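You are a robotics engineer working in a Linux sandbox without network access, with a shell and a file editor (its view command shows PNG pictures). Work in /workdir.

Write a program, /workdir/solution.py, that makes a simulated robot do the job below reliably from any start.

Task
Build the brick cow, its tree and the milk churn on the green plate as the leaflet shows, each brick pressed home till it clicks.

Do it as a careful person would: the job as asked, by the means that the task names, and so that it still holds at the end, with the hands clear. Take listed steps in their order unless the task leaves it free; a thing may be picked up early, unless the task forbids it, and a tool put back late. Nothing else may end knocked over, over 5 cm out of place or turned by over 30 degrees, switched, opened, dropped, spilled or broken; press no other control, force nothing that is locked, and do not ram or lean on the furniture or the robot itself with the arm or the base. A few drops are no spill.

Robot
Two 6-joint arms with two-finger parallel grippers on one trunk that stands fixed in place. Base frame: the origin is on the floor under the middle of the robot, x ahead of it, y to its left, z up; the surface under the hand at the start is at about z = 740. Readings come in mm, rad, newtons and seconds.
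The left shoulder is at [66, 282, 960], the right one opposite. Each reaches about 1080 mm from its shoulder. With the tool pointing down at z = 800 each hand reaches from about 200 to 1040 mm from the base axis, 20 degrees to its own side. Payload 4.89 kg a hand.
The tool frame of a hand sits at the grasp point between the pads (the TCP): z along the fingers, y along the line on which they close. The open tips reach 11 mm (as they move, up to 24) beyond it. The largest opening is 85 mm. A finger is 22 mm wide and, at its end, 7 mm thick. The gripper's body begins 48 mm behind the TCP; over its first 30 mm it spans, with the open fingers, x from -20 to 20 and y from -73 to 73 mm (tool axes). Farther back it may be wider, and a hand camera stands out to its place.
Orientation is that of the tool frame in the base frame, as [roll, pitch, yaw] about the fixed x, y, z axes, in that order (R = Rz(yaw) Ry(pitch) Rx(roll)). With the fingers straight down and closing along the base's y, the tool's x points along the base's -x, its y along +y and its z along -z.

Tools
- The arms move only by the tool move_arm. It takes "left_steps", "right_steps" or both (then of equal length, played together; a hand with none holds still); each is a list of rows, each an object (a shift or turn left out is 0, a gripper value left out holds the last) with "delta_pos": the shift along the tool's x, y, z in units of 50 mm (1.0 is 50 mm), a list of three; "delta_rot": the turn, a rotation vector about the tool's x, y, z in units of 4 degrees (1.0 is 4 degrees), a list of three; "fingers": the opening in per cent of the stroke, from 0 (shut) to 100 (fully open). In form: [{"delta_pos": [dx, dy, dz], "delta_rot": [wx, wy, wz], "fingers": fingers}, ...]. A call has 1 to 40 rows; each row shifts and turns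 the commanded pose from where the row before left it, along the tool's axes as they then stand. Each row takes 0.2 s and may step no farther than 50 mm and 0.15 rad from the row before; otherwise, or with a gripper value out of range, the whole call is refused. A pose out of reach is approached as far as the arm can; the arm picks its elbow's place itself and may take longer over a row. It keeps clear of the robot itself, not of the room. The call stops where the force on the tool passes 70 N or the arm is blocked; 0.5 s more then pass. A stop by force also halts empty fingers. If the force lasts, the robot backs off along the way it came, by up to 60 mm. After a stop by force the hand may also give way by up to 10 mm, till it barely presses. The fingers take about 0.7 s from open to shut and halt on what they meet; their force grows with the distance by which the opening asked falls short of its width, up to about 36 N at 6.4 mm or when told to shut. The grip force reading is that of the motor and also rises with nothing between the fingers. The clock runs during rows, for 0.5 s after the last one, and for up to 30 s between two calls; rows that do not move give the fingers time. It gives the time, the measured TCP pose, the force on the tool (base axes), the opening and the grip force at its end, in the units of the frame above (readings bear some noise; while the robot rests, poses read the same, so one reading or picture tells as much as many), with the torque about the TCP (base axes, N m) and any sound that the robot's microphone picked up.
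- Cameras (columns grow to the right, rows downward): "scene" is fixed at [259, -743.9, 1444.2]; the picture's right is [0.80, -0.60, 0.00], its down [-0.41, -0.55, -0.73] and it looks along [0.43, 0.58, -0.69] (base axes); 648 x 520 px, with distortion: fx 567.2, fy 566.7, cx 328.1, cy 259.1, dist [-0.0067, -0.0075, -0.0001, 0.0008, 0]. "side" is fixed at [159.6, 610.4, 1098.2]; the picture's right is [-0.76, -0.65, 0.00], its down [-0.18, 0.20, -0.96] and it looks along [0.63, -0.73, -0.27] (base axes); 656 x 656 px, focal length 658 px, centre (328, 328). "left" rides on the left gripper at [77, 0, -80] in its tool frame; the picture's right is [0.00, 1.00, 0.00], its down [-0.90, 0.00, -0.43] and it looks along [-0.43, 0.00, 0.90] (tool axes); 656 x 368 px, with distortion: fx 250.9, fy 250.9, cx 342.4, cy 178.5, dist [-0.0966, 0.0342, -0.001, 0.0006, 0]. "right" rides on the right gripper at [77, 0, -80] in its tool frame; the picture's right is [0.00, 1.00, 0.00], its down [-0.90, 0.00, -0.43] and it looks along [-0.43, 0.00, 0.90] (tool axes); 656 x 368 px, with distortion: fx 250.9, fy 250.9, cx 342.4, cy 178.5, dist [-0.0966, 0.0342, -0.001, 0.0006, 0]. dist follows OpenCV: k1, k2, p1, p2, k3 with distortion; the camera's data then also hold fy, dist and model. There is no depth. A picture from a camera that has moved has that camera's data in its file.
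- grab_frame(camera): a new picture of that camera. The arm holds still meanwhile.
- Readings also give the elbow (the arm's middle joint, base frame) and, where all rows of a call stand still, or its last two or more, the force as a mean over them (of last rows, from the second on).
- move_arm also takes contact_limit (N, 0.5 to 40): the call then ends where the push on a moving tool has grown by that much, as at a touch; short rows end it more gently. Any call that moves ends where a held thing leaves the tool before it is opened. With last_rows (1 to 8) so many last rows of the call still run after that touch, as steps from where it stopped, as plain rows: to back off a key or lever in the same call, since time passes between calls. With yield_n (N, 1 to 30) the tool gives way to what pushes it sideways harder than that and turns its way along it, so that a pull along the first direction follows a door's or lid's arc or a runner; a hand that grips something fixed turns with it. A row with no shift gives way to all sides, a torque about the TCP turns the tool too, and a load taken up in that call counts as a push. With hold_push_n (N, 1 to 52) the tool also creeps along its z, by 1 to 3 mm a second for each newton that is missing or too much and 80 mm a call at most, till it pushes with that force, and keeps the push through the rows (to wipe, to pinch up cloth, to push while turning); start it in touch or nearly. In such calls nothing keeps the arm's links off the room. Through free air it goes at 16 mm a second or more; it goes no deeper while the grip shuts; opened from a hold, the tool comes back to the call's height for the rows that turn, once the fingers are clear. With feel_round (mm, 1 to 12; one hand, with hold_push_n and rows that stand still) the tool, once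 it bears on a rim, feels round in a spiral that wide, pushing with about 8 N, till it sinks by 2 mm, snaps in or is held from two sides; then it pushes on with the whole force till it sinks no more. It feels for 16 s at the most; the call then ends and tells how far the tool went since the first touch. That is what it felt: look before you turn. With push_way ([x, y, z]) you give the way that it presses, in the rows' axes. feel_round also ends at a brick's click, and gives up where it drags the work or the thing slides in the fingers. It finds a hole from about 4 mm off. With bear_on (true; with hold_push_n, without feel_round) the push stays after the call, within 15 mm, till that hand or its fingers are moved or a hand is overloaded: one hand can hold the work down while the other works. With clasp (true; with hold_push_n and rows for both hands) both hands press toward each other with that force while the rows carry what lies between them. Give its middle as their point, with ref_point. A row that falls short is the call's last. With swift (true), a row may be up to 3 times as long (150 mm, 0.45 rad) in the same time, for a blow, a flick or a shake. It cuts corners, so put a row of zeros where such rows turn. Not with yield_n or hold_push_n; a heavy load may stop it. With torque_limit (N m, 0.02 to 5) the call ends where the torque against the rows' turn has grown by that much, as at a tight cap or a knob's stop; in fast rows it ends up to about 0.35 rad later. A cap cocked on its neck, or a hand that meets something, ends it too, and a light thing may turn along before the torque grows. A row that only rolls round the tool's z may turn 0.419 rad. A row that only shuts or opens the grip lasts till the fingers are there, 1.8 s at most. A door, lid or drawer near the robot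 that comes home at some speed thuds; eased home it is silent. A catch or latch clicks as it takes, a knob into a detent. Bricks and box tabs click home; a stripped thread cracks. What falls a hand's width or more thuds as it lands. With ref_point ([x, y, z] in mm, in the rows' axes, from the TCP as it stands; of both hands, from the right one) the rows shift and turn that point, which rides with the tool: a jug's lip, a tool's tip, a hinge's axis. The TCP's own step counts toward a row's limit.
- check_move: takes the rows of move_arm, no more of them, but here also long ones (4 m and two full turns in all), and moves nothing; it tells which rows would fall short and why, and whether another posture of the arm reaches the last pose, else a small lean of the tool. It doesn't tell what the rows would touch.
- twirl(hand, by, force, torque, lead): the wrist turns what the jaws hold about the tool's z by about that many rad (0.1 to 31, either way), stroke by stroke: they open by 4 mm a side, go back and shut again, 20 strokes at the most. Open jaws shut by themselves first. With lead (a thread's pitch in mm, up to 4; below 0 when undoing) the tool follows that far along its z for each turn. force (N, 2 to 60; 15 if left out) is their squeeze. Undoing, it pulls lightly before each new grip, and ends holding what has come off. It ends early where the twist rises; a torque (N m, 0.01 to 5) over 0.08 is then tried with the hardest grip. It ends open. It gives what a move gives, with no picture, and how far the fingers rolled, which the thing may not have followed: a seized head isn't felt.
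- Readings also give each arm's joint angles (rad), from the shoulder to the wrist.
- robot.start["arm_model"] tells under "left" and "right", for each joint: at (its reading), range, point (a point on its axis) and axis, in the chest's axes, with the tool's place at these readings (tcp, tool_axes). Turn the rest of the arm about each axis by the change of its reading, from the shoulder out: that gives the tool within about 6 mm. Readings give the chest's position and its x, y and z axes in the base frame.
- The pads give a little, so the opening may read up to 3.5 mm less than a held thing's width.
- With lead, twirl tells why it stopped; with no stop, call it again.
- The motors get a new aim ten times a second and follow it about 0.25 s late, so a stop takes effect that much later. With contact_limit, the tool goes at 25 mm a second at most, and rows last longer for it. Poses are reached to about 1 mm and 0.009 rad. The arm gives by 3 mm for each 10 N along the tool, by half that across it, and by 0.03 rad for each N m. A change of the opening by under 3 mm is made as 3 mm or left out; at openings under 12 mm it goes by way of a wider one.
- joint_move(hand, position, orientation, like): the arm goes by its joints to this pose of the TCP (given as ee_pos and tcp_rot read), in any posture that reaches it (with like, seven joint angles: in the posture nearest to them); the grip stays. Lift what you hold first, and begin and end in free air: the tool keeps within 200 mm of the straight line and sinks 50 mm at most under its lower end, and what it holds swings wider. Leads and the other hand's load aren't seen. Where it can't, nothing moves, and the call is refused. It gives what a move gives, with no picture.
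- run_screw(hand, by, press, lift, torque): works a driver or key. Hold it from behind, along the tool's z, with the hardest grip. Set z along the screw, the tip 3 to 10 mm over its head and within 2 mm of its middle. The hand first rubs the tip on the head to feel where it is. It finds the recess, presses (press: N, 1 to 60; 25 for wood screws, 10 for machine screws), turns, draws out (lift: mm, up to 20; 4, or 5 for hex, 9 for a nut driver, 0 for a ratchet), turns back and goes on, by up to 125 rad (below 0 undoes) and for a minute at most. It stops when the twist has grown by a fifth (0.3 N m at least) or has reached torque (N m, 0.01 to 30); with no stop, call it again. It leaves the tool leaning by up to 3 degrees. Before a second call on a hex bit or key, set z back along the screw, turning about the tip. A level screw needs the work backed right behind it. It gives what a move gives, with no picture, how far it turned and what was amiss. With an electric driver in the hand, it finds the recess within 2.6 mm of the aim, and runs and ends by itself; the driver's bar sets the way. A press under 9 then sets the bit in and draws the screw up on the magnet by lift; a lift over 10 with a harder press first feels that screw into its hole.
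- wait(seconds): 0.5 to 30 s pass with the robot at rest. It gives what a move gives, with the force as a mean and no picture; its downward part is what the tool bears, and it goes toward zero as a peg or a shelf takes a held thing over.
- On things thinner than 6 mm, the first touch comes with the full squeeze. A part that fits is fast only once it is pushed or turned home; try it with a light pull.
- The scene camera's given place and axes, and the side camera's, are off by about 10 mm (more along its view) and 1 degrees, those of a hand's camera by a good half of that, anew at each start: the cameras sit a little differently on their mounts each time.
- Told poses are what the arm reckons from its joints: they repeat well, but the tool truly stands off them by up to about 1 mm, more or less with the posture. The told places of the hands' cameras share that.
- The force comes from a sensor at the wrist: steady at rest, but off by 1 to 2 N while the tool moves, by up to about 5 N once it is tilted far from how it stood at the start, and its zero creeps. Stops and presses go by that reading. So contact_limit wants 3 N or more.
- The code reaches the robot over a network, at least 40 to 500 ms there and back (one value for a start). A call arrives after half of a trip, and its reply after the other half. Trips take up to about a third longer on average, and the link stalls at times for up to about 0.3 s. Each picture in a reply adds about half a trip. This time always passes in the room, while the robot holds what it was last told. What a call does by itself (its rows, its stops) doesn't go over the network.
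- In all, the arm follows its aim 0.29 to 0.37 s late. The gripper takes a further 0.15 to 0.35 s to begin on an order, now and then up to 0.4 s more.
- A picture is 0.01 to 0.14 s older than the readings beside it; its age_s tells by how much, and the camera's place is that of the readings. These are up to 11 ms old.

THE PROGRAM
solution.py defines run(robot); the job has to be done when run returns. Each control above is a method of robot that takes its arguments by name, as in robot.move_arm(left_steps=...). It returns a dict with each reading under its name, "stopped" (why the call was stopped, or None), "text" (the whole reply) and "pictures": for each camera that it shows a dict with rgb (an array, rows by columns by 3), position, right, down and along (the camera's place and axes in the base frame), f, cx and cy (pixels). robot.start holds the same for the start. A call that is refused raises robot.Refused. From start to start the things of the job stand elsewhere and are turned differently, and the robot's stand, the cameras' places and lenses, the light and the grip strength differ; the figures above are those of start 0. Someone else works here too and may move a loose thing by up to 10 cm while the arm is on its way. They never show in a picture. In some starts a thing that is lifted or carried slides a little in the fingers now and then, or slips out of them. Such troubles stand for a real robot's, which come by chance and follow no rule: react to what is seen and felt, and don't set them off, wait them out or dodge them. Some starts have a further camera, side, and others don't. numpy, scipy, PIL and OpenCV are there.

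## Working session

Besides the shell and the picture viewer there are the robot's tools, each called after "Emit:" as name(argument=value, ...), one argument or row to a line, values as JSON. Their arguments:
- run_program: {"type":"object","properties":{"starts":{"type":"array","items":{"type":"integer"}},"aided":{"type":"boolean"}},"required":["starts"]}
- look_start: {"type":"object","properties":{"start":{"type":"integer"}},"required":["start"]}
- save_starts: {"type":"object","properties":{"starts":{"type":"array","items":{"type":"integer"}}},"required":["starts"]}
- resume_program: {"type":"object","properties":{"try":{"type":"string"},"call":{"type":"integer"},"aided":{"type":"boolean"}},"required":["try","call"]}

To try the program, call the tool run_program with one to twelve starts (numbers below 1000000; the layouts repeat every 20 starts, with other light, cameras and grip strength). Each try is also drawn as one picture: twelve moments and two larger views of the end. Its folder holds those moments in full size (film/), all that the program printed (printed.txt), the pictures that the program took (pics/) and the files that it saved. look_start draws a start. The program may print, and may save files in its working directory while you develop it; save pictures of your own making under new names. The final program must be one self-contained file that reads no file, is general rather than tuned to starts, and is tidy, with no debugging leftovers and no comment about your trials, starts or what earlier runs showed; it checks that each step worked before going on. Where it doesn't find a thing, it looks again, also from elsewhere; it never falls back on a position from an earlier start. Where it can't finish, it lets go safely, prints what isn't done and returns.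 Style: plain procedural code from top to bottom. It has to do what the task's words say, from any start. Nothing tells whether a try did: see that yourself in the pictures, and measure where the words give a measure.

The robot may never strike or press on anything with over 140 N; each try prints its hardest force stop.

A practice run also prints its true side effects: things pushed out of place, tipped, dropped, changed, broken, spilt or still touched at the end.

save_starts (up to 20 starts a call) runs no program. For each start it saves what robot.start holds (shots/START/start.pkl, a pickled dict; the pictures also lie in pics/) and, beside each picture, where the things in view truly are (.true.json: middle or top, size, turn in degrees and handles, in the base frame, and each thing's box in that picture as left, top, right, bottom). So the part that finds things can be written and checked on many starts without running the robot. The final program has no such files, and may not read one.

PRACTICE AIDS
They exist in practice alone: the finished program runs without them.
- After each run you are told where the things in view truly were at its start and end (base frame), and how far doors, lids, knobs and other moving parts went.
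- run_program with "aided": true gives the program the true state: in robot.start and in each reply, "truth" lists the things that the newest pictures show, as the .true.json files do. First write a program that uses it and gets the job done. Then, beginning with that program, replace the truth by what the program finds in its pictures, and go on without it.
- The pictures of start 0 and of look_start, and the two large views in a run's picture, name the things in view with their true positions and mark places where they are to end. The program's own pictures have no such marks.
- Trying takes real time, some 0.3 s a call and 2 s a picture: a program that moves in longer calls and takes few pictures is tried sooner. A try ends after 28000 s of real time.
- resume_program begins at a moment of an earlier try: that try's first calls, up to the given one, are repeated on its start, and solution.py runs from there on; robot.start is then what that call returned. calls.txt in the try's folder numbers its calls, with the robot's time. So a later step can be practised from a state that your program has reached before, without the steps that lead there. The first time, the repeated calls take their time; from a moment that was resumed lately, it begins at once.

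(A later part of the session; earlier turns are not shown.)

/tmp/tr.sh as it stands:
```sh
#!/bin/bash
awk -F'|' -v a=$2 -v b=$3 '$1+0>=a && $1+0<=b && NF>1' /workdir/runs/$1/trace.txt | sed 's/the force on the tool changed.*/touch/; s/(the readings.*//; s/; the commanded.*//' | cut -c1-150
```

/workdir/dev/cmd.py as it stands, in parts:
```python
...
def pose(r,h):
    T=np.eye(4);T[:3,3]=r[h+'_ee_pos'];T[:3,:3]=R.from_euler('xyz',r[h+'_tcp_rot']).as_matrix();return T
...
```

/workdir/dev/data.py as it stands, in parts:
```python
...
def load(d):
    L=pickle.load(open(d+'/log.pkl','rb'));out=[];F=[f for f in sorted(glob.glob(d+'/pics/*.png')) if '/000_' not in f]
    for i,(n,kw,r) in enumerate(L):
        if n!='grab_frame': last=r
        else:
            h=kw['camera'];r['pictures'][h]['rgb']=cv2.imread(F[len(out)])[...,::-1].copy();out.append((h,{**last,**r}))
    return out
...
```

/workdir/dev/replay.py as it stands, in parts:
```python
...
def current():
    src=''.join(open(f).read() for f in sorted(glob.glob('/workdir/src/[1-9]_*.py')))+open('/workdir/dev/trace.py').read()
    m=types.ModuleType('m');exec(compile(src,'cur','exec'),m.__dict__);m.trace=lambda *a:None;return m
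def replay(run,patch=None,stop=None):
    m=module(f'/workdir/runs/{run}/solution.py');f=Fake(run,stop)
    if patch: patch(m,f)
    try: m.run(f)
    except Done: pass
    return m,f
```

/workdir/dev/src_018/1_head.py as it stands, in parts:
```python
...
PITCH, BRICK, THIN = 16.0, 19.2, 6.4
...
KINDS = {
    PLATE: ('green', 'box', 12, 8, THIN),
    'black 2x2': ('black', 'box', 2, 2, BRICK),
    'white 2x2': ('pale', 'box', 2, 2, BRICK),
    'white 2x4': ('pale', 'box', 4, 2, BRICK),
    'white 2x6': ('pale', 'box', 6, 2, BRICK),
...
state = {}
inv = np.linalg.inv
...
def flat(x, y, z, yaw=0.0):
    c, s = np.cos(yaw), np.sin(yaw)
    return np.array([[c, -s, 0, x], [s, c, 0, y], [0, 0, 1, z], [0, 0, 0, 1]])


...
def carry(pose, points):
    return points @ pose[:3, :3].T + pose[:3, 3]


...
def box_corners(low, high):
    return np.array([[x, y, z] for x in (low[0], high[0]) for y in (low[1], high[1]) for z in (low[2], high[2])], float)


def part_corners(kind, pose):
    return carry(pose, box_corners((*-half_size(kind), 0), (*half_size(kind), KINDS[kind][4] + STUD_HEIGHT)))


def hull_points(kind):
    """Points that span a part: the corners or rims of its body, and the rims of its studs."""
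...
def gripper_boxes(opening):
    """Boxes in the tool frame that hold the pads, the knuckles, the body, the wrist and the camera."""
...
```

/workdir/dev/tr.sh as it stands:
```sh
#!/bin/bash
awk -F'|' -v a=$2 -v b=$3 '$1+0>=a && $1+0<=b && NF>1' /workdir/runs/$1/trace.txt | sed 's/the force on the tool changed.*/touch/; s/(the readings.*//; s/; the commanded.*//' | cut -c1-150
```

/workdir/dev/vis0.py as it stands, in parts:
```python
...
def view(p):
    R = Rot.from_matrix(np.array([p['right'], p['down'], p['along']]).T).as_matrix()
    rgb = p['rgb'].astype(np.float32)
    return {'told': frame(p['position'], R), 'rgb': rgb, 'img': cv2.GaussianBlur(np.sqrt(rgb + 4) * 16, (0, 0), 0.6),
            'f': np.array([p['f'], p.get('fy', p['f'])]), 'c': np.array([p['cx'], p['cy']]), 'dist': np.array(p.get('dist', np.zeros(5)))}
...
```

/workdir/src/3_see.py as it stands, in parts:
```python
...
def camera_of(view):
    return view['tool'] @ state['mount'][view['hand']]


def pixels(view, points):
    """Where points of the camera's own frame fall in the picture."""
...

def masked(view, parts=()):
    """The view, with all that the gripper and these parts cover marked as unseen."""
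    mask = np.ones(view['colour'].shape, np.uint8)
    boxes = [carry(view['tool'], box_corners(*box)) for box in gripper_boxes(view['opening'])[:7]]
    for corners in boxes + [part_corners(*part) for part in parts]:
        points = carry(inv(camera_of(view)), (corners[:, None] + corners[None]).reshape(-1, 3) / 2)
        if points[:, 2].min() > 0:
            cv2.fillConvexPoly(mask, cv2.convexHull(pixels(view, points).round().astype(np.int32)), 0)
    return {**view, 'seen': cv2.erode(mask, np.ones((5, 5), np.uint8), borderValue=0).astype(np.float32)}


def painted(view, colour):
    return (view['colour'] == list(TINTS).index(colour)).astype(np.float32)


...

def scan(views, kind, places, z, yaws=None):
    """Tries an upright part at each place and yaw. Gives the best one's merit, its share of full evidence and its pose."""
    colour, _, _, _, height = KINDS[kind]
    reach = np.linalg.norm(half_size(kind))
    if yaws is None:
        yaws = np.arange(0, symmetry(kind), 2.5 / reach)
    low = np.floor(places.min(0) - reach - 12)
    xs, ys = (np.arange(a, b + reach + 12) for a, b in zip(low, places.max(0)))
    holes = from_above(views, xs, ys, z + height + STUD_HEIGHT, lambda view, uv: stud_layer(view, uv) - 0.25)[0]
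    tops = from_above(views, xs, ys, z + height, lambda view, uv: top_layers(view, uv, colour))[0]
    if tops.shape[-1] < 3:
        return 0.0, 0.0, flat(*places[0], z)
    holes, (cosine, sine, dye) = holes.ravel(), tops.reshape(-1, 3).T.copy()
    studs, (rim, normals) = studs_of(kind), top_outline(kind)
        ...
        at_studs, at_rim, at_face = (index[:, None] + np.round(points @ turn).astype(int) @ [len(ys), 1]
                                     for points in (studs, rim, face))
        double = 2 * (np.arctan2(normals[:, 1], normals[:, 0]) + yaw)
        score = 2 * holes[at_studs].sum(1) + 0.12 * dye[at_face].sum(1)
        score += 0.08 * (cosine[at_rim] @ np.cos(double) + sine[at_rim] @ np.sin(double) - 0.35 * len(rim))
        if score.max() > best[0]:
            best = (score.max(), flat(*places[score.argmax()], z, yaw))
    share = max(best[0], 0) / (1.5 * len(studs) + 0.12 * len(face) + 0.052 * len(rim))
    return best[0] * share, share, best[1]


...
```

```bash
cd /workdir && a=$(grep "PLAN 12 " runs/020_start24/trace.txt | head -1 | cut -d'|' -f1); dev/tr.sh 020_start24 $a $((a+330)) | awk '/ press /{last=$0; if(prev ~ /reply/) print; prev=$0; next} {if(last!="" && $0 ~ /firm up|no click/) print last; last=""; print; prev=$0}' | grep -v "sight\|gripped\|held dx\|rim\|seat \[" | cut -c1-130; cat runs/020_start24/printed.txt | tail -3
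```

```text
447|660 PLAN 12 pink slope right direct 0.90 at [599.00 -466.00] grasp [0.00 0.00 180.01] tilt 0.00
456|676 plate [0.39 -0.17 -0.07 0.15 -0.12 0.01] scan 0.33 fit 0.91
459|680 hover [0.00 -0.16 6.94 -0.00 -0.02 0.00] 0.16 0.45
459|680 !FAULT wrong lean
462|684 reply pop None
462|684  press 10.00 h 0.87 F 9.30 side [0.37 1.72] xy [1.29 -0.18]
473|700 reply click None
473|700  press 14.00 h 0.14 F 15.40 side [-1.94 2.54] xy [-0.75 -0.82]
473|700  press 14.00 h 0.14 F 15.40 side [-1.94 2.54] xy [-0.75 -0.82]
475|703 !firm up {'click': 13, 'pop': 1} 1
486|716  press 20.00 h -0.32 F 30.80 side [-1.50 4.79] xy [0.07 -0.68]
488|718 !firm up {'click': 13, 'pop': 1} 1
500|733  press 22.00 h -0.41 F 31.20 side [-2.73 4.08] xy [-0.61 -0.55]
502|735 !firm up {'click': 13, 'pop': 1} 1
513|749  press 20.00 h -0.47 F 31.20 side [-0.70 7.20] xy [0.22 -0.35]
515|751 !firm up {'click': 13, 'pop': 1} 1
515|751 !no click pink slope
539|779  press 22.00 h -0.51 F 33.60 side [-0.68 4.27] xy [0.26 -0.49]
541|781 !firm up {'click': 13, 'pop': 1} 1
552|795  press 20.00 h -0.52 F 31.60 side [-1.08 6.76] xy [-0.04 -0.41]
554|797 !firm up {'click': 13, 'pop': 1} 1
566|811  press 22.00 h -0.66 F 32.20 side [-1.95 5.79] xy [0.17 -0.77]
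568|814 !firm up {'click': 13, 'pop': 1} 1
580|828  press 22.00 h -0.52 F 32.70 side [-0.33 4.51] xy [-0.46 -0.80]
582|830 !firm up {'click': 13, 'pop': 1} 1
582|830 !no click pink slope
593|844 reply click None
593|844  press 20.00 h -0.20 F 28.60 side [2.09 3.79] xy [-0.66 -1.27]
595|846 PLAN 13 yellow round right direct 0.49 at [589.00 -592.00] grasp [0.00 0.00 -120.01] tilt 0.00
604|863 plate [-0.49 -0.30 -0.11 0.14 0.08 -0.01] scan 0.31 fit 0.94
607|867 hover [0.47 0.29 7.45 -0.15 0.02 0.26] 0.55 0.00
609|870 hover [-0.08 -0.22 7.15 0.35 -0.14 -0.14] 0.23 0.00
612|873 reply click None
612|873  press 10.00 h -0.12 F 6.70 side [-0.30 1.42] xy [0.25 -0.34]
615|877 PLAN 14 yellow round right direct 0.23 at [531.00 -296.00] grasp [0.00 0.00 0.00] tilt 0.00
623|891 reply thud stopped in row 12 (right hand): the held thing left the tool
625|894 !dropped yellow round
625|894 !search [560.90 -198.50]
637|905 stock 6 6 of 6 []
637|905 PLAN 14 yellow round right direct 2.09 at [548.00 -239.00] grasp [0.00 0.00 0.00] tilt 15.00
646|924 plate [0.12 0.08 0.23 -0.00 -0.02 -0.02] scan 0.45 fit 0.96
649|927 hover [-0.01 -0.16 6.96 -0.12 -0.03 -0.11] 0.16 0.00
651|930 reply click None
651|930  press 8.00 h 0.18 F 4.20 side [0.70 0.63] xy [0.01 0.12]
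654|934 PLAN 15 brown round right direct 1.17 at [732.00 -284.00] grasp [0.00 0.00 -30.00] tilt 0.00
663|954 !put back brown round
665|964 reply None stopped in row 13 (right hand): touch
665|964 set down [-0.01 -0.80 -3.85 0.05 0.14 0.15] [0.40 0.00 1.20]
667|967 PLAN 15 brown round right direct 1.17 at [732.00 -284.00] grasp [0.00 0.00 -30.00] tilt 0.00
677|986 plate [-0.07 0.06 -0.69 -0.28 -0.10 -0.12] scan 0.26 fit 0.91
680|990 hover [-0.36 -0.06 7.08 0.05 -0.04 0.28] 0.41 0.00
682|992 hover [-0.24 0.03 6.88 0.05 -0.04 -0.24] 0.28 0.00
686|997 reply click None
686|997  press 12.00 h -0.16 F 10.40 side [-1.17 2.86] xy [0.23 -0.35]
689|1001 PLAN 16 grey round right direct 2.31 at [577.00 56.00] grasp [0.00 0.00 15.00] tilt 15.00
699|1021 plate [0.44 0.10 0.06 -0.01 0.04 0.15] scan 0.19 fit 0.97
702|1025 hover [0.47 -0.80 6.67 -0.31 -0.24 -0.24] 0.97 0.00
704|1027 hover [0.02 0.41 7.06 0.13 0.11 -0.05] 0.42 0.00
706|1029 hover [0.15 0.14 6.86 -0.20 0.02 0.26] 0.25 0.00
710|1034 reply click None
710|1034  press 12.00 h 0.23 F 11.60 side [-1.83 2.57] xy [0.22 -0.20]
713|1038 PLAN 17 brown round right direct 1.18 at [600.00 207.00] grasp [0.00 0.00 60.00] tilt 0.00
722|1058 plate [-0.25 0.43 0.26 -0.08 -0.01 0.20] scan 0.35 fit 0.98
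725|1062 hover [0.19 -0.19 6.61 0.04 0.02 0.06] 0.28 0.00
728|1066 reply click None
728|1066  press 10.00 h -0.10 F 8.00 side [-0.76 1.56] xy [-0.10 0.08]
731|1070 PLAN 18 lime 4x4 plate right direct 0.01 at [439.00 -201.00] grasp [0.00 0.00 0.00] tilt 0.00
741|1086 plate [0.51 1.39 0.64 -0.11 -0.06 0.29] scan 0.33 fit 0.80
744|1089 hover [0.11 0.07 6.80 -0.31 -0.03 0.17] 0.16 0.00
749|1095 reply click None
749|1095  press 14.00 h -1.00 F 14.60 side [-1.68 3.74] xy [-0.03 -0.13]
752|1100 PLAN 19 lime 2x2 right direct 0.33 at [544.00 -527.00] grasp [0.00 0.00 -90.01] tilt 0.00
762|1120 plate [-0.09 -0.26 -0.35 0.35 -0.06 -0.01] scan 0.29 fit 0.76
765|1124 hover [0.14 -0.09 7.33 -0.17 0.06 0.06] 0.18 0.00
769|1128 reply click None
769|1128  press 12.00 h -0.83 F 11.00 side [-1.32 2.33] xy [0.23 -0.30]
663|954 !put back brown round
The cow, the tree and the churn are built.
calls 774 real s 678
```

```bash
cd /workdir && a=$(grep -n "put back lime" runs/020_start20/trace.txt | head -1 | cut -d: -f2| cut -d'|' -f1); dev/tr.sh 020_start20 $((a-10)) $((a+70)) | grep -v " press " | cut -c1-140
```

```text
678|1140 PLAN 18 lime 4x4 plate right direct 0.03 at [754.00 -366.00] grasp [0.00 0.00 -90.01] tilt 0.00
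681|1146 sight lime 4x4 plate scan 0.88 fit 0.97 moved [-0.23 -1.19 0.38 -0.31]
685|1153 gripped 63.60 41.70 off [0.44 0.51 -0.68 0.05 -0.08 0.05] seen [-0.06 0.11 -0.15] 0.98 free [0.18 -0.26 -0.24]
688|1160 held dx -1.30 [0.05 0.00] 0.79 free [0.07 -1.82 -0.17]
688|1160 !put back lime 4x4 plate
690|1169 reply None stopped in row 13 (right hand): touch
690|1169 set down [-0.37 0.31 -2.08 0.01 -0.26 -0.02] [0.80 0.70 1.20]
692|1172 PLAN 18 lime 4x4 plate right direct 0.03 at [754.00 -366.00] grasp [0.00 0.00 -90.01] tilt 0.00
695|1176 sight lime 4x4 plate scan 0.85 fit 0.99 moved [0.36 -0.34 0.16 -0.12]
699|1184 gripped 63.60 41.70 off [0.07 0.23 -0.06 0.02 0.06 -0.22] seen [0.21 0.11 -0.01] 0.99 free [0.02 0.29 -0.21]
702|1191 held dx -1.24 [0.08 -0.10] 0.89 free [-0.11 -1.23 -0.04]
702|1191 !put back lime 4x4 plate
704|1200 reply None stopped in row 13 (right hand): touch
704|1200 set down [-0.01 0.15 -1.46 -0.07 -0.17 -0.17] [0.40 0.60 0.90]
706|1204 PLAN 18 lime 4x4 plate right direct 0.03 at [754.00 -366.00] grasp [0.00 0.00 -90.01] tilt 0.00
709|1208 sight lime 4x4 plate scan 0.89 fit 0.97 moved [0.24 0.13 0.09 -0.02]
713|1215 gripped 63.60 41.30 off [0.05 0.19 0.41 0.06 0.11 -0.33] seen [0.67 0.10 0.07] 0.96 free [0.18 0.61 0.05]
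716|1222 held dx -1.43 [0.08 -0.22] 0.92 free [-0.03 -0.96 -0.01]
716|1222 !put back lime 4x4 plate
718|1231 reply None stopped in row 13 (right hand): touch
718|1231 set down [-1.05 0.21 -1.19 -0.03 0.00 0.10] [0.00 0.50 1.10]
720|1234 PLAN 18 lime 4x4 plate right direct 0.03 at [754.00 -366.00] grasp [0.00 0.00 -90.01] tilt 0.00
723|1238 sight lime 4x4 plate scan 0.90 fit 0.99 moved [0.48 -1.07 0.12 -0.42]
727|1245 gripped 63.60 42.00 off [0.14 -0.15 0.78 0.04 -0.19 -0.02] seen [0.19 0.13 0.17] 0.98 free [-0.10 0.38 -0.16]
730|1252 held dx -0.03 [0.04 -0.01] 0.96 free [-0.12 0.36 -0.09]
730|1252 plate [-0.14 0.33 -0.16 -0.00 0.02 0.02] scan 0.18 fit 0.92
730|1252 rim 0
730|1252 seat [-0.01 0.00 0.05] 0.94
733|1257 hover [-0.15 -0.26 7.05 0.07 0.05 0.15] 0.33 0.00
737|1263 reply click None
740|1268 PLAN 19 lime 2x2 right direct 0.38 at [602.00 -256.00] grasp [0.00 0.00 -90.01] tilt 0.00
743|1273 sight lime 2x2 scan 0.75 fit 0.93 moved [-0.25 -0.65 0.10 2.10]
747|1279 gripped 31.60 41.40 off [-0.01 0.29 0.25 0.27 -0.01 -0.04] seen [0.14 0.13 -0.06] 0.98 free [0.56 -0.27 -0.78]
750|1286 held dx -0.04 [0.05 -0.05] 0.93 free [1.04 -0.71 -1.33]
750|1286 plate [0.30 0.33 -0.02 0.17 -0.07 0.06] scan 0.22 fit 0.85
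750|1286 rim 0
750|1286 seat [0.01 -0.10 0.06] 0.87
753|1290 hover [0.02 -0.45 7.17 -0.07 0.17 0.00] 0.45 0.00
755|1293 hover [0.01 -0.38 6.67 0.10 -0.07 -0.22] 0.41 0.00
757|1296 hover [-0.19 0.03 7.07 0.10 -0.07 -0.17] 0.22 0.00
```

```bash
cd /workdir && for r in runs/016_* runs/017_* runs/020_*; do echo "$r grip $(grep gripped $r/trace.txt | head -1 | awk '{print $4}'): $(grep '!no click\|pop\b.*None\|FAULT aim' $r/trace.txt | sed 's/^[0-9|]* //; s/reply //; s/ None//' | tr '\n' ';' | cut -c1-260)"; done
```

```text
runs/016_start10 grip 20.90: !no click white 2x4 plate;
runs/016_start11 grip 42.10: !no click brown 2x3;pop;!no click pink slope;!no click yellow round;!no click yellow round;
runs/016_start2 grip 41.60: 
runs/016_start3 grip 25.50: 
runs/016_start4 grip 22.60: !no click lime 4x4 plate;!no click from above lime 4x4 plate;!no click lime 4x4 plate;!no click from above lime 4x4 plate;
runs/016_start5 grip 22.90: 
runs/016_start6 grip 42.90: 
runs/016_start7 grip 38.70: 
runs/016_start8 grip 24.60: 
runs/016_start9 grip 23.20: !no click yellow round;
runs/017_start12 grip 36.80: !no click lime 4x4 plate;!no click from above lime 4x4 plate;
runs/017_start13 grip 24.70: 
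runs/017_start14 grip 43.90: !no click brown 2x4;
runs/017_start15 grip 40.40: 
runs/017_start16 grip 30.40: !no click yellow round;
runs/017_start17 grip 35.60: 
runs/017_start18 grip 28.10: 
runs/017_start19 grip 36.70: !no click yellow round;
runs/017_start21 grip 26.60: 
runs/017_start26 grip 24.20: !no click lime 4x4 plate;
runs/017_start31 grip 20.70: 
runs/017_start36 grip 34.00: !no click white 2x2;
runs/020_start20 grip 41.70: !FAULT aim off 2.35;!no click black 2x2;!no click from above black 2x2;!FAULT aim off 2.34;!no click black 2x2;!no click from above black 2x2;!FAULT aim off 1.50;!no click brown 2x2;!no click from above brown 2x2;!no click brown 2x2;
runs/020_start22 grip 32.00: !FAULT aim off 2.03;pop;click, pop;!no click white 2x2;!no click from above white 2x2;pop, click;
runs/020_start23 grip 22.10: pop;!no click white 2x4 plate;pop;pop;pop, click, click;pop;!no click white 2x4 plate;pop;!no click from above white 2x4 plate;
runs/020_start24 grip 37.60: !FAULT aim off 1.53;!no click black 2x2;!no click from above black 2x2;!no click black 2x2;!FAULT aim off 1.08;pop;!no click pink slope;!no click pink slope;
runs/020_start25 grip 36.80: !FAULT aim off 1.08;!no click white 2x2;!no click from above white 2x2;!FAULT aim off 1.94;!no click brown 2x2;!no click from above brown 2x2;!FAULT aim off 1.93;!no click white 2x4;!no click from above white 2x4;
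runs/020_start34 grip 22.20: !FAULT aim off 2.00;!no click black 2x2;!no click from above black 2x2;!no click white 2x4 plate;!FAULT aim off 1.54;!no click white 2x4;!no click from above white 2x4;!FAULT aim off 1.75;!no click yellow round;
```

```bash
cd /workdir && a=$(grep "FAULT aim" runs/020_start22/trace.txt | head -1 | cut -d'|' -f1); dev/tr.sh 020_start22 $((a-12)) $((a+85)) | cut -c1-120 | awk '/ press /{n++; if(n%2==0) next} {print}' | head -80
```

```text
157|292 reply click None
157|292  press 12.00 h 0.01 F 10.50 side [2.58 -0.08] xy [-0.21 -0.23]
160|298 PLAN 3 white 2x2 right direct 0.37 at [772.00 -90.00] grasp [0.00 0.00 -90.01] tilt 0.00
162|300 sight white 2x2 scan 0.91 fit 0.90 moved [0.86 0.12 0.10 -1.53]
166|308 gripped 31.70 31.40 off [-0.17 0.03 0.52 -0.20 0.16 0.16] seen [-0.10 0.00 -0.02] 0.95 free [0.61 -0.74 -0.49]
169|314 held dx 0.01 [0.07 -0.02] 0.84 free [1.33 -1.39 -1.21]
169|314 plate [-0.01 0.31 0.22 -0.00 -0.02 -0.16] scan 0.52 fit 0.98
169|314 rim 0
169|314 seat [0.03 0.01 0.01] 0.96
169|314 !FAULT aim off 2.03
172|319 hover [-0.03 0.03 6.79 -0.21 0.08 -0.02] 0.05 0.00
173|321 reply pop None
180|333 reply click, pop None
180|333  press 6.00 h 4.53 F 7.40 side [0.93 0.55] xy [-0.57 -0.48]
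182|336 !firm up {'click': 4, 'pop': 2} 2
187|343  press 8.00 h -0.05 F 0.40 side [0.31 0.18] xy [-0.00 0.25]
189|346  press 12.00 h -0.15 F 9.40 side [2.63 0.43] xy [-0.11 0.16]
191|349  press 16.00 h -0.25 F 15.20 side [4.22 0.42] xy [-0.21 0.17]
193|352  press 20.00 h -0.25 F 23.00 side [6.15 0.79] xy [-0.51 0.09]
195|356  press 24.00 h -0.35 F 30.20 side [6.03 2.02] xy [-0.74 -0.30]
197|358 !firm up {'click': 4, 'pop': 2} 2
202|366  press 8.00 h 4.13 F 10.00 side [2.52 0.33] xy [-0.09 -0.12]
203|368 reply click None
205|371 !firm up {'click': 5, 'pop': 2} 1
209|377  press 6.00 h 1.40 F 0.10 side [0.09 -0.11] xy [-0.07 -0.04]
211|380  press 10.00 h -0.20 F 5.90 side [1.50 0.00] xy [-0.06 0.15]
213|383  press 14.00 h -0.30 F 13.80 side [3.91 0.24] xy [-0.16 0.16]
215|386  press 18.00 h -0.40 F 19.50 side [5.52 0.33] xy [-0.36 0.08]
217|389  press 22.00 h -0.30 F 26.50 side [3.94 -0.43] xy [-0.87 0.02]
219|392  press 26.00 h -0.40 F 33.80 side [6.03 -0.57] xy [-1.08 -0.07]
221|395 !firm up {'click': 5, 'pop': 2} 1
221|395 !no click white 2x2
226|403  press 8.00 h 4.43 F 10.30 side [2.74 0.62] xy [-0.31 -0.01]
228|406  press 12.00 h 4.33 F 18.40 side [4.95 0.77] xy [-0.21 -0.02]
230|409  press 16.00 h 4.23 F 26.20 side [4.71 1.71] xy [-0.32 -0.11]
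232|412 !no click from above white 2x2
232|412 PLAN 3 white 2x2 right direct 0.34 at [752.81 -208.72] grasp [0.00 0.00 -90.01] tilt 0.00
234|414 sight white 2x2 scan 0.90 fit 0.89 moved [0.83 0.94 0.05 -0.06]
238|422 gripped 31.70 31.90 off [0.42 -0.19 0.26 -0.08 -0.09 0.01] seen [0.38 0.05 0.02] 0.91 free [1.67 -1.07 -1.68]
241|427 held dx 0.02 [0.01 0.01] 0.93 free [0.78 -0.28 -0.69]
241|427 plate [-0.05 -1.03 -0.09 0.01 -0.05 -0.20] scan 0.51 fit 0.98
241|427 rim 0
241|427 seat [0.02 0.06 -0.03] 0.92
244|432 hover [0.03 0.03 6.96 -0.01 -0.26 0.22] 0.08 0.00
246|436  press 8.00 h 3.48 F 7.50 side [2.02 0.27] xy [-0.09 -0.06]
248|439 reply click None
248|439  press 12.00 h 0.48 F 10.60 side [2.68 -0.27] xy [-0.09 -0.07]
254|452 sight brown 2x4 scan 0.85 fit 1.00 moved [-0.41 0.59 -0.16 2.06]
```

```bash
cd /workdir && for r in runs/016_* runs/017_* runs/020_*; do awk -v r=$r '/ press /{last=$0} /!no click/{split(last,a," "); print r, $0, "| h",a[5],"F",a[7]}' $r/trace.txt | sed 's/runs.//' ; done | cut -c1-110
```

```text
016_start10 294|446 !no click white 2x4 plate | h -2.95 F 21.90
016_start11 274|426 !no click brown 2x3 | h 2.67 F 20.10
016_start11 418|661 !no click pink slope | h -0.82 F 18.40
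016_start11 450|707 !no click yellow round | h 4.29 F 13.70
016_start11 474|744 !no click yellow round | h 3.75 F 13.50
016_start4 497|711 !no click lime 4x4 plate | h 2.71 F 21.00
016_start4 510|727 !no click from above lime 4x4 plate | h 3.67 F 31.10
016_start4 528|751 !no click lime 4x4 plate | h 3.17 F 19.80
016_start4 540|766 !no click from above lime 4x4 plate | h 3.85 F 27.10
016_start9 439|778 !no click yellow round | h 3.29 F 13.30
017_start12 487|723 !no click lime 4x4 plate | h 3.14 F 20.60
017_start12 498|736 !no click from above lime 4x4 plate | h 3.59 F 24.90
017_start14 358|524 !no click brown 2x4 | h 3.48 F 21.00
017_start16 441|617 !no click yellow round | h 2.80 F 10.70
017_start19 381|603 !no click yellow round | h 3.26 F 12.10
017_start26 520|759 !no click lime 4x4 plate | h 2.91 F 19.40
017_start36 222|373 !no click white 2x2 | h 3.97 F 20.20
020_start20 111|183 !no click black 2x2 | h 3.43 F 20.40
020_start20 122|199 !no click from above black 2x2 | h 3.99 F 26.10
020_start20 163|265 !no click black 2x2 | h 4.08 F 17.60
020_start20 174|281 !no click from above black 2x2 | h 4.64 F 27.30
020_start20 352|587 !no click brown 2x2 | h 4.50 F 19.50
020_start20 364|604 !no click from above brown 2x2 | h 4.74 F 28.00
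020_start20 392|643 !no click brown 2x2 | h -0.26 F 19.00
020_start22 221|395 !no click white 2x2 | h -0.40 F 33.80
020_start22 232|412 !no click from above white 2x2 | h 4.23 F 26.20
020_start23 478|698 !no click white 2x4 plate | h 0.32 F 34.10
020_start23 558|792 !no click white 2x4 plate | h -0.03 F 27.30
020_start23 574|812 !no click from above white 2x4 plate | h -0.12 F 30.00
020_start24 121|180 !no click black 2x2 | h 3.56 F 17.40
020_start24 131|193 !no click from above black 2x2 | h 4.17 F 25.40
020_start24 150|216 !no click black 2x2 | h 3.60 F 21.00
020_start24 515|751 !no click pink slope | h -0.47 F 31.20
020_start24 582|830 !no click pink slope | h -0.52 F 32.70
020_start25 235|370 !no click white 2x2 | h 3.65 F 19.80
020_start25 248|391 !no click from above white 2x2 | h 4.25 F 28.10
020_start25 311|489 !no click brown 2x2 | h 3.63 F 19.60
020_start25 323|504 !no click from above brown 2x2 | h 4.42 F 25.90
020_start25 501|795 !no click white 2x4 | h 3.89 F 24.20
020_start25 514|811 !no click from above white 2x4 | h 3.66 F 31.50
020_start34 124|197 !no click black 2x2 | h 3.77 F 19.30
020_start34 135|211 !no click from above black 2x2 | h 3.58 F 26.80
020_start34 362|560 !no click white 2x4 plate | h -3.22 F 21.70
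020_start34 398|609 !no click white 2x4 | h 0.58 F 25.10
020_start34 411|625 !no click from above white 2x4 | h 3.26 F 35.60
020_start34 541|828 !no click yellow round | h 3.81 F 11.50
```

```bash
cd /workdir && for r in 016_start4 017_start12 017_start26; do echo == $r; a=$(grep "PLAN 18" runs/$r/trace.txt | head -1 | cut -d'|' -f1); b=$(grep "PLAN 19" runs/$r/trace.txt | head -1 | cut -d'|' -f1); dev/tr.sh $r $a $b | grep -v "rim \|sight " | awk '/ press /{n++; if($3!="8.00" && $3!="12.00") next} {print}' | cut -c1-140; done
```

```text
== 016_start4
475|682 PLAN 18 lime 4x4 plate right direct 0.01 at [439.00 -201.00] grasp [0.00 0.00 0.00] tilt 0.00
482|692 gripped 63.60 22.40 off [-0.22 0.13 0.05 0.06 0.02 0.14] seen [0.29 -0.04 -0.02] 1.00 free [0.28 0.03 -0.09]
485|697 held dx -0.05 [-0.02 -0.02] 0.93 free [0.16 0.11 -0.08]
485|697 plate [0.16 0.48 0.15 -0.06 -0.05 0.25] scan 0.31 0.31 fit 0.79
485|697 seat [-0.19 -0.21 0.04] 0.82
488|701 hover [0.43 0.08 7.51 0.19 0.25 0.14] 0.46 0.00
490|703 hover [0.45 0.48 6.62 0.19 0.25 0.25] 0.71 0.00
492|706 hover [-0.04 -0.24 7.02 -0.22 -0.16 0.25] 0.28 0.00
494|708  press 8.00 h 3.51 F 13.30 xy [0.14 -0.08 0.11 -0.08 -0.13]
496|710  press 12.00 h 2.71 F 21.00 xy [-0.17 0.21 0.22 -0.25 -0.13]
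497|711 !no click lime 4x4 plate
504|721  press 8.00 h 3.77 F 12.20 xy [-0.34 0.32 0.10 -0.12 -0.03]
506|723  press 12.00 h 3.67 F 22.10 xy [-0.54 0.51 0.10 -0.12 -0.03]
510|727 !no click from above lime 4x4 plate
510|727 PLAN 18 lime 4x4 plate right direct 0.02 at [522.79 -88.78] grasp [0.00 0.00 0.00] tilt 0.00
517|737 gripped 63.60 22.70 off [-0.34 0.26 -0.20 -0.22 -0.10 -0.24] seen [-0.06 -0.03 0.25] 0.90 free [-0.11 0.04 0.11]
520|741 held dx 0.03 [-0.00 -0.02] 0.89 free [0.01 -0.07 0.05]
520|741 plate [0.10 -0.30 0.06 -0.09 -0.01 0.06] scan 0.28 0.28 fit 0.81
520|741 seat [-0.16 -0.27 0.01] 0.71
523|745 hover [0.20 -0.07 7.15 -0.13 0.06 -0.08] 0.22 0.00
525|747  press 8.00 h 3.67 F 12.70 xy [-0.40 -0.02 -0.11 0.03 -0.02]
527|750  press 12.00 h 3.17 F 19.80 xy [-0.51 0.08 0.01 -0.14 0.04]
528|751 !no click lime 4x4 plate
535|761  press 8.00 h 3.95 F 12.50 xy [-0.11 0.27 0.00 0.05 0.01]
537|763  press 12.00 h 3.85 F 22.20 xy [-0.31 0.46 -0.06 0.05 -0.05]
540|766 !no click from above lime 4x4 plate
540|766 PLAN 18 lime 4x4 plate right direct 0.02 at [522.99 -88.78] grasp [0.00 0.00 0.00] tilt 0.00
547|776 gripped 63.60 22.40 off [-0.14 -0.13 0.39 0.16 -0.13 -0.01] seen [0.14 -0.03 0.35] 0.86 free [0.11 0.02 -0.00]
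550|780 held dx 0.00 [0.02 0.04] 0.86 free [0.17 -0.05 0.04]
550|780 plate [0.36 -0.42 -0.10 -0.08 -0.01 -0.09] scan 0.29 0.29 fit 0.80
550|780 seat [-0.12 -0.20 0.03] 0.86
553|784 hover [0.07 0.07 6.79 -0.05 -0.01 0.00] 0.10 0.00
555|787  press 8.00 h 2.79 F 10.40 xy [-0.13 0.04 0.02 -0.00 -0.12]
557|789 reply click None
557|789  press 12.00 h -0.01 F 12.60 xy [-0.13 0.24 0.02 -0.00 -0.12]
560|793 PLAN 19 lime 2x2 right direct 0.34 at [543.00 -526.00] grasp [0.00 0.00 -90.01] tilt 0.00
== 017_start12
466|692 PLAN 18 lime 4x4 plate left direct 0.05 at [549.00 -208.00] grasp [0.00 0.00 -90.01] tilt 0.00
473|702 gripped 63.60 36.40 off [0.22 -0.33 -0.39 -0.01 -0.06 -0.10] seen [-0.12 0.02 0.06] 0.99 free [-0.31 0.29 -0.18]
476|709 held dx 0.03 [-0.01 -0.04] 0.94 free [-0.31 0.30 -0.22]
476|709 plate [0.63 0.43 0.10 0.00 -0.08 0.21] scan 0.32 0.32 fit 0.87
476|709 seat [-0.15 0.15 0.01] 0.82
479|713 hover [-0.28 -0.03 7.29 -0.29 0.25 0.17] 0.31 0.00
481|715  press 8.00 h 3.44 F 8.50 side [0.41 1.27] xy [-0.41 0.06]
483|718  press 12.00 h 3.34 F 16.80 side [1.43 3.24] xy [-0.51 -0.04]
487|723 !no click lime 4x4 plate
492|729  press 8.00 h 3.69 F 10.50 side [1.62 2.06] xy [0.14 -0.04]
494|732  press 12.00 h 3.59 F 18.70 side [3.04 4.43] xy [0.04 -0.24]
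498|736 !no click from above lime 4x4 plate
498|736 PLAN 18 lime 4x4 plate left direct 0.04 at [656.94 -14.17] grasp [0.00 0.00 -90.01] tilt 0.00
505|746 gripped 63.60 37.30 off [-0.17 -0.44 0.25 0.02 0.06 -0.05] seen [0.08 0.06 0.14] 0.92 free [0.00 0.12 -0.09]
508|751 held dx -0.01 [-0.00 -0.00] 0.95 free [-0.02 0.11 -0.01]
508|751 plate [-0.16 -0.17 0.24 -0.04 -0.08 0.01] scan 0.32 0.32 fit 0.86
508|751 seat [-0.16 0.01 0.04] 0.85
511|754 hover [0.20 -0.17 7.24 -0.08 -0.23 0.16] 0.30 0.00
513|757  press 8.00 h 2.22 F 8.20 side [1.33 1.76] xy [-0.06 -0.24]
515|759 reply click None
515|759  press 12.00 h -0.58 F 9.60 side [1.33 2.46] xy [-0.06 -0.33]
518|763 PLAN 19 lime 2x2 left direct 0.41 at [565.00 -95.00] grasp [0.00 0.00 -90.01] tilt 0.00
== 017_start26
496|722 PLAN 18 lime 4x4 plate right direct 0.03 at [749.00 -334.00] grasp [0.00 0.00 0.00] tilt 0.00
503|734 gripped 63.60 24.30 off [0.98 -0.18 0.05 0.12 -0.09 0.15] seen [0.51 0.05 -0.07] 0.99 free [0.33 0.24 -0.05]
506|742 held dx -0.02 [-0.01 -0.02] 0.95 free [0.30 0.23 -0.09]
506|742 plate [-0.33 0.93 0.03 -0.03 -0.03 0.23] scan 0.30 0.30 fit 0.83
506|742 seat [-0.31 -0.33 0.04] 0.82
509|746 hover [0.41 0.42 7.42 0.22 0.18 0.06] 0.60 0.00
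511|748 hover [-0.00 -0.55 7.01 -0.30 -0.10 0.12] 0.57 0.00
513|751 hover [-0.20 -0.07 7.22 0.22 0.18 0.12] 0.23 0.00
515|753  press 8.00 h 3.61 F 12.20 side [-1.07 2.29] xy [0.13 -0.12]
517|755  press 12.00 h 2.91 F 19.40 side [-2.25 4.30] xy [0.12 -0.42]
520|759 !no click lime 4x4 plate
525|766  press 8.00 h 3.88 F 12.80 side [-1.47 2.70] xy [0.09 -0.30]
526|767 reply click None
528|769 PLAN 19 lime 2x2 right direct 0.35 at [666.00 -506.00] grasp [0.00 0.00 -90.01] tilt 0.00
```

```bash
cd /workdir && cat dev/rec.py; python3 - <<'E'
import pickle,glob,collections
c=collections.Counter()
for f in sorted(glob.glob('runs/01[6-9]*/log.pkl')+glob.glob('runs/020*/log.pkl')):
    L=pickle.load(open(f,'rb'))
    for l in L:
        for x in l[1:]:
            if isinstance(x,dict) and ('heard' in x or 'stopped' in x):
                c[(l[0],str(x.get('heard')))]+=1
print(c)
l=[l for l in L if l[0]=='grab_frame'][0]
print([ (type(x), list(x.keys()) if isinstance(x,dict) else None) for x in l])
E
```

```text
# ---------------------------------------------------------------- dev recorder
import pickle as _pickle, traceback as _tb, time as _time
_run = run
LOG = []
class _Rec:
    def __init__(s, robot):
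        s.robot = robot; s.start = robot.start; s.Refused = robot.Refused
        LOG.append(('start', {}, s.slim(robot.start)))
    def slim(s, r):
        r = {k: v for k, v in r.items() if k != 'text'}
        r['pictures'] = {c: {k: v for k, v in p.items() if k != 'rgb'} for c, p in r.get('pictures', {}).items()}
        return r
    def __getattr__(s, name):
        def call(**kw):
            try:
                r = getattr(s.robot, name)(**kw)
            except s.Refused as e:
                LOG.append((name, kw, {'refused': str(e)})); raise
            LOG.append((name, kw, s.slim(r)))
            return r
        return call
def run(robot):
    t0 = _time.time()
    try:
        _run(_Rec(robot))
    except Exception:
        _tb.print_exc()
        print(_tb.format_exc()[-600:])
    _pickle.dump(LOG, open('log.pkl', 'wb'))
    open('trace.txt', 'w').write('\n'.join(TRACE))
    print('calls', len(LOG), 'real s', round(_time.time() - t0))
Counter({('move_arm', 'None'): 19679, ('grab_frame', 'None'): 6826, ('move_arm', 'click'): 651, ('start', 'None'): 42, ('move_arm', 'thud'): 34, ('move_arm', 'pop'): 11, ('move_arm', 'pop, pop'): 1, ('move_arm', 'click, pop, pop'): 1, ('move_arm', 'pop, pop, click, click, click'): 1, ('move_arm', 'click, pop'): 1, ('move_arm', 'pop, click'): 1, ('move_arm', 'pop, click, click'): 1})
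[(<class 'str'>, None), (<class 'dict'>, ['camera']), (<class 'dict'>, ['stopped', 'taken', 'truth', 'pictures'])]
```

```bash
cd /workdir && cat dev/replay.py; ls dev; cat dev/trace.py
```

```text
import pickle,glob,cv2,numpy as np,types,re
class Done(Exception): pass
class Fake:
    class Refused(Exception): pass
    def __init__(s,run,stop=None):
        d='/workdir/runs/'+run
        s.L=pickle.load(open(d+'/log.pkl','rb'));s.i=0;s.start=s.L[0][2];s.k=0;s.stop=stop
        s.F=[f for f in sorted(glob.glob(d+'/pics/*.png'),key=lambda f:int(f.split('/')[-1].split('_')[0])) if '/000_' not in f]
    def __getattr__(s,name):
        def call(**kw):
            s.i+=1
            if s.i>=len(s.L) or s.i==s.stop: raise Done()
            n,k,r=s.L[s.i]; assert n==name,(s.i,n,name)
            if n=='grab_frame':
                r={**r,'pictures':{c:{**p,'rgb':cv2.imread(s.F[s.k])[...,::-1].copy()} for c,p in r['pictures'].items()}};s.k+=1
            return r
        return call
def module(path):
    src=open(path).read().split('# ---------------------------------------------------------------- dev recorder')[0]
    m=types.ModuleType('m');exec(compile(src,path,'exec'),m.__dict__);m.trace=lambda *a:None;return m
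def current():
    src=''.join(open(f).read() for f in sorted(glob.glob('/workdir/src/[1-9]_*.py')))+open('/workdir/dev/trace.py').read()
    m=types.ModuleType('m');exec(compile(src,'cur','exec'),m.__dict__);m.trace=lambda *a:None;return m
def replay(run,patch=None,stop=None):
    m=module(f'/workdir/runs/{run}/solution.py');f=Fake(run,stop)
    if patch: patch(m,f)
    try: m.run(f)
    except Done: pass
    return m,f
cal.pkl
cases.py
cmd.py
coll.py
collect.py
crop.py
data.py
draw.py
drops.sh
droptest.py
faults.py
gather.py
lib0.py
mot0.py
presses.py
rec.py
refit.py
replay.py
src_011
src_016
src_017
src_018
tr.sh
trace.py
vis0.py

TRACE = []
def trace(*a):
    def f(x):
        if isinstance(x, np.ndarray): return '[' + ' '.join('%.2f' % v for v in x.ravel()) + ']'
        if isinstance(x, (float, np.floating)): return '%.2f' % x
        return str(x)
    TRACE.append('%d|%d ' % (len(LOG) - 1, state['reply']['clock']) + ' '.join(f(x) for x in a))
    if a[0].startswith('!'): print(TRACE[-1])
def deg6(T): return six_of(T) * [1, 1, 1, 57.3, 57.3, 57.3]
```

```bash
cd /workdir && cp -r src dev/src_020 && python3 - <<'E'
import re
def sub(path, old, new, n=1):
    s=open(path).read(); assert s.count(old)==n,(path,old,s.count(old)); open(path,'w').write(s.replace(old,new))

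sub('src/3_see.py','''def masked(view, parts=()):
    """The view, with all that the gripper and these parts cover marked as unseen."""
    mask = np.ones(view['colour'].shape, np.uint8)
    boxes = [carry(view['tool'], box_corners(*box)) for box in gripper_boxes(view['opening'])[:7]]
    for corners in boxes + [part_corners(*part) for part in parts]:
        points = carry(inv(camera_of(view)), (corners[:, None] + corners[None]).reshape(-1, 3) / 2)
        if points[:, 2].min() > 0:
            cv2.fillConvexPoly(mask, cv2.convexHull(pixels(view, points).round().astype(np.int32)), 0)
    return {**view, 'seen': cv2.erode(mask, np.ones((5, 5), np.uint8), borderValue=0).astype(np.float32)}
''','''def covered(view, bodies):
    """The pixels that these convex bodies cover, each given by its corners."""
    mask = np.zeros(view['colour'].shape, np.uint8)
    for corners in bodies:
        points = carry(inv(camera_of(view)), (corners[:, None] + corners[None]).reshape(-1, 3) / 2)
        if points[:, 2].min() > 0:
            cv2.fillConvexPoly(mask, cv2.convexHull(pixels(view, points).round().astype(np.int32)), 1)
    return mask


def masked(view, parts=()):
    """The view, with all that the gripper and these parts cover marked as unseen."""
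    boxes = [carry(view['tool'], box_corners(*box)) for box in gripper_boxes(view['opening'])[:7]]
    mask = 1 - covered(view, boxes + [part_corners(*part) for part in parts])
    return {**view, 'seen': cv2.erode(mask, np.ones((5, 5), np.uint8), borderValue=0).astype(np.float32)}
''')
sub('src/3_see.py','''def scan(views, kind, places, z, yaws=None):''','''def filling(views, kind, pose):
    """How many more of the pixels in a part's outline show its colour than the bare table."""
    return sum(((painted(view, KINDS[kind][0]) - painted(view, 'table')) * view['seen']
                * covered(view, [carry(pose, hull_points(kind))])).sum() for view in views)


def scan(views, kind, places, z, yaws=None):''')
sub('src/3_see.py','''    """Tries an upright part at each place and yaw. Gives the best one's merit, its share of full evidence and its pose."""
    colour, _, _, _, height = KINDS[kind]
''','''    """Tries an upright part at each place and yaw. Gives the best one's merit, its share of full evidence and its pose.

    A slope's top looks the same both ways round, so its outline decides that."""
    colour, shape, _, _, height = KINDS[kind]
''')
sub('src/3_see.py','''    return best[0] * share, share, best[1]
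''','''    if shape == 'slope':
        return best[0] * share, share, max(best[1], best[1] @ flat(-PITCH, 0, 0, np.pi), key=lambda pose: filling(views, kind, pose))
    return best[0] * share, share, best[1]
''')
E
cat > dev/pinks.py <<'E'
import sys,glob,pickle,numpy as np
sys.path.insert(0,'/workdir/dev')
from replay import *
cur=current()
for run in sys.argv[1:]:
    out=[]
    def patch(m,f):
        old=m.scan
        def scan(views,kind,places,z,yaws=None):
            r=old(views,kind,places,z,yaws)
            if kind=='pink slope' and r[1]>0.3:
                cur.state.clear();cur.state.update(m.state)
                a,b=(cur.filling(views,kind,p) for p in (r[2],r[2]@m.flat(-16,0,0,np.pi)))
                out.append('%d:%dv %.2f %d/%d'%(f.i,len(views),r[1],a,b)+(' FLIP' if b>a else ''))
            return r
        m.scan=scan
    try: replay(run,patch,stop=700)
    except AssertionError as e: out.append('diverged')
    print(run,' | '.join(out[:8]),flush=True)
E
(timeout 550 python3 dev/pinks.py 020_start25 020_start20 020_start24 017_start12 017_start13 017_start14 017_start15 > /tmp/p1.txt 2>&1 &  timeout 550 python3 dev/pinks.py 017_start16 017_start17 017_start18 017_start19 017_start21 017_start26 017_start31 017_start36 > /tmp/p2.txt 2>&1; wait); cat /tmp/p1.txt /tmp/p2.txt
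```

```text
020_start25 81:25v 0.53 8920/4084 | diverged
020_start20 81:25v 0.70 6359/2642 | diverged
020_start24 81:25v 0.70 7506/3237 | diverged
The cow, the tree and the churn are built.
017_start12 81:25v 0.71 7009/2027 | 341:1v 0.79 3600/972
The cow, the tree and the churn are built.
017_start13 81:25v 0.54 5610/1192 | 375:1v 0.72 4894/1407
The cow, the tree and the churn are built.
017_start14 81:25v 0.58 5142/2077 | 370:1v 0.82 3501/1163
The cow, the tree and the churn are built.
017_start15 81:25v 0.60 9751/3807 | 95:6v 0.68 7414/4040 | 204:6v 0.58 3758/2402 | 396:1v 0.74 3754/1002
The cow, the tree and the churn are built.
017_start16 81:25v 0.57 11940/4401 | 381:1v 0.72 3291/219
The cow, the tree and the churn are built.
017_start17 81:25v 0.75 6676/2909 | 337:1v 0.86 3893/1180
The cow, the tree and the churn are built.
017_start18 81:25v 0.73 8708/3346 | 329:1v 0.81 3422/1159 | 349:6v 0.73 3828/656 | 351:1v 0.80 3926/1626
The cow, the tree and the churn are built.
017_start19 81:25v 0.68 5778/2541 | 348:1v 0.82 3069/894
The cow, the tree and the churn are built.
017_start21 81:25v 0.70 7831/2907 | 402:1v 0.84 4149/1205
The cow, the tree and the churn are built.
017_start26 81:25v 0.71 4835/2020 | 354:1v 0.80 3870/1023
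Not done: white 2x2, brown 2x3, red 2x3, white 2x4 plate, white 2x4, brown 2x4, pink slope, yellow round, yellow round, brown round, grey round, brown round, lime 4x4 plate, lime 2x2
017_start31 81:25v 0.60 9116/4006 | 182:6v 0.62 1099/2789 FLIP | 278:6v 0.71 1164/2886 FLIP | 330:25v 0.61 9019/3950 | 382:25v 0.54 6393/2464
The cow, the tree and the churn are built.
017_start36 81:25v 0.66 10775/2809 | 354:1v 0.78 3375/236
```

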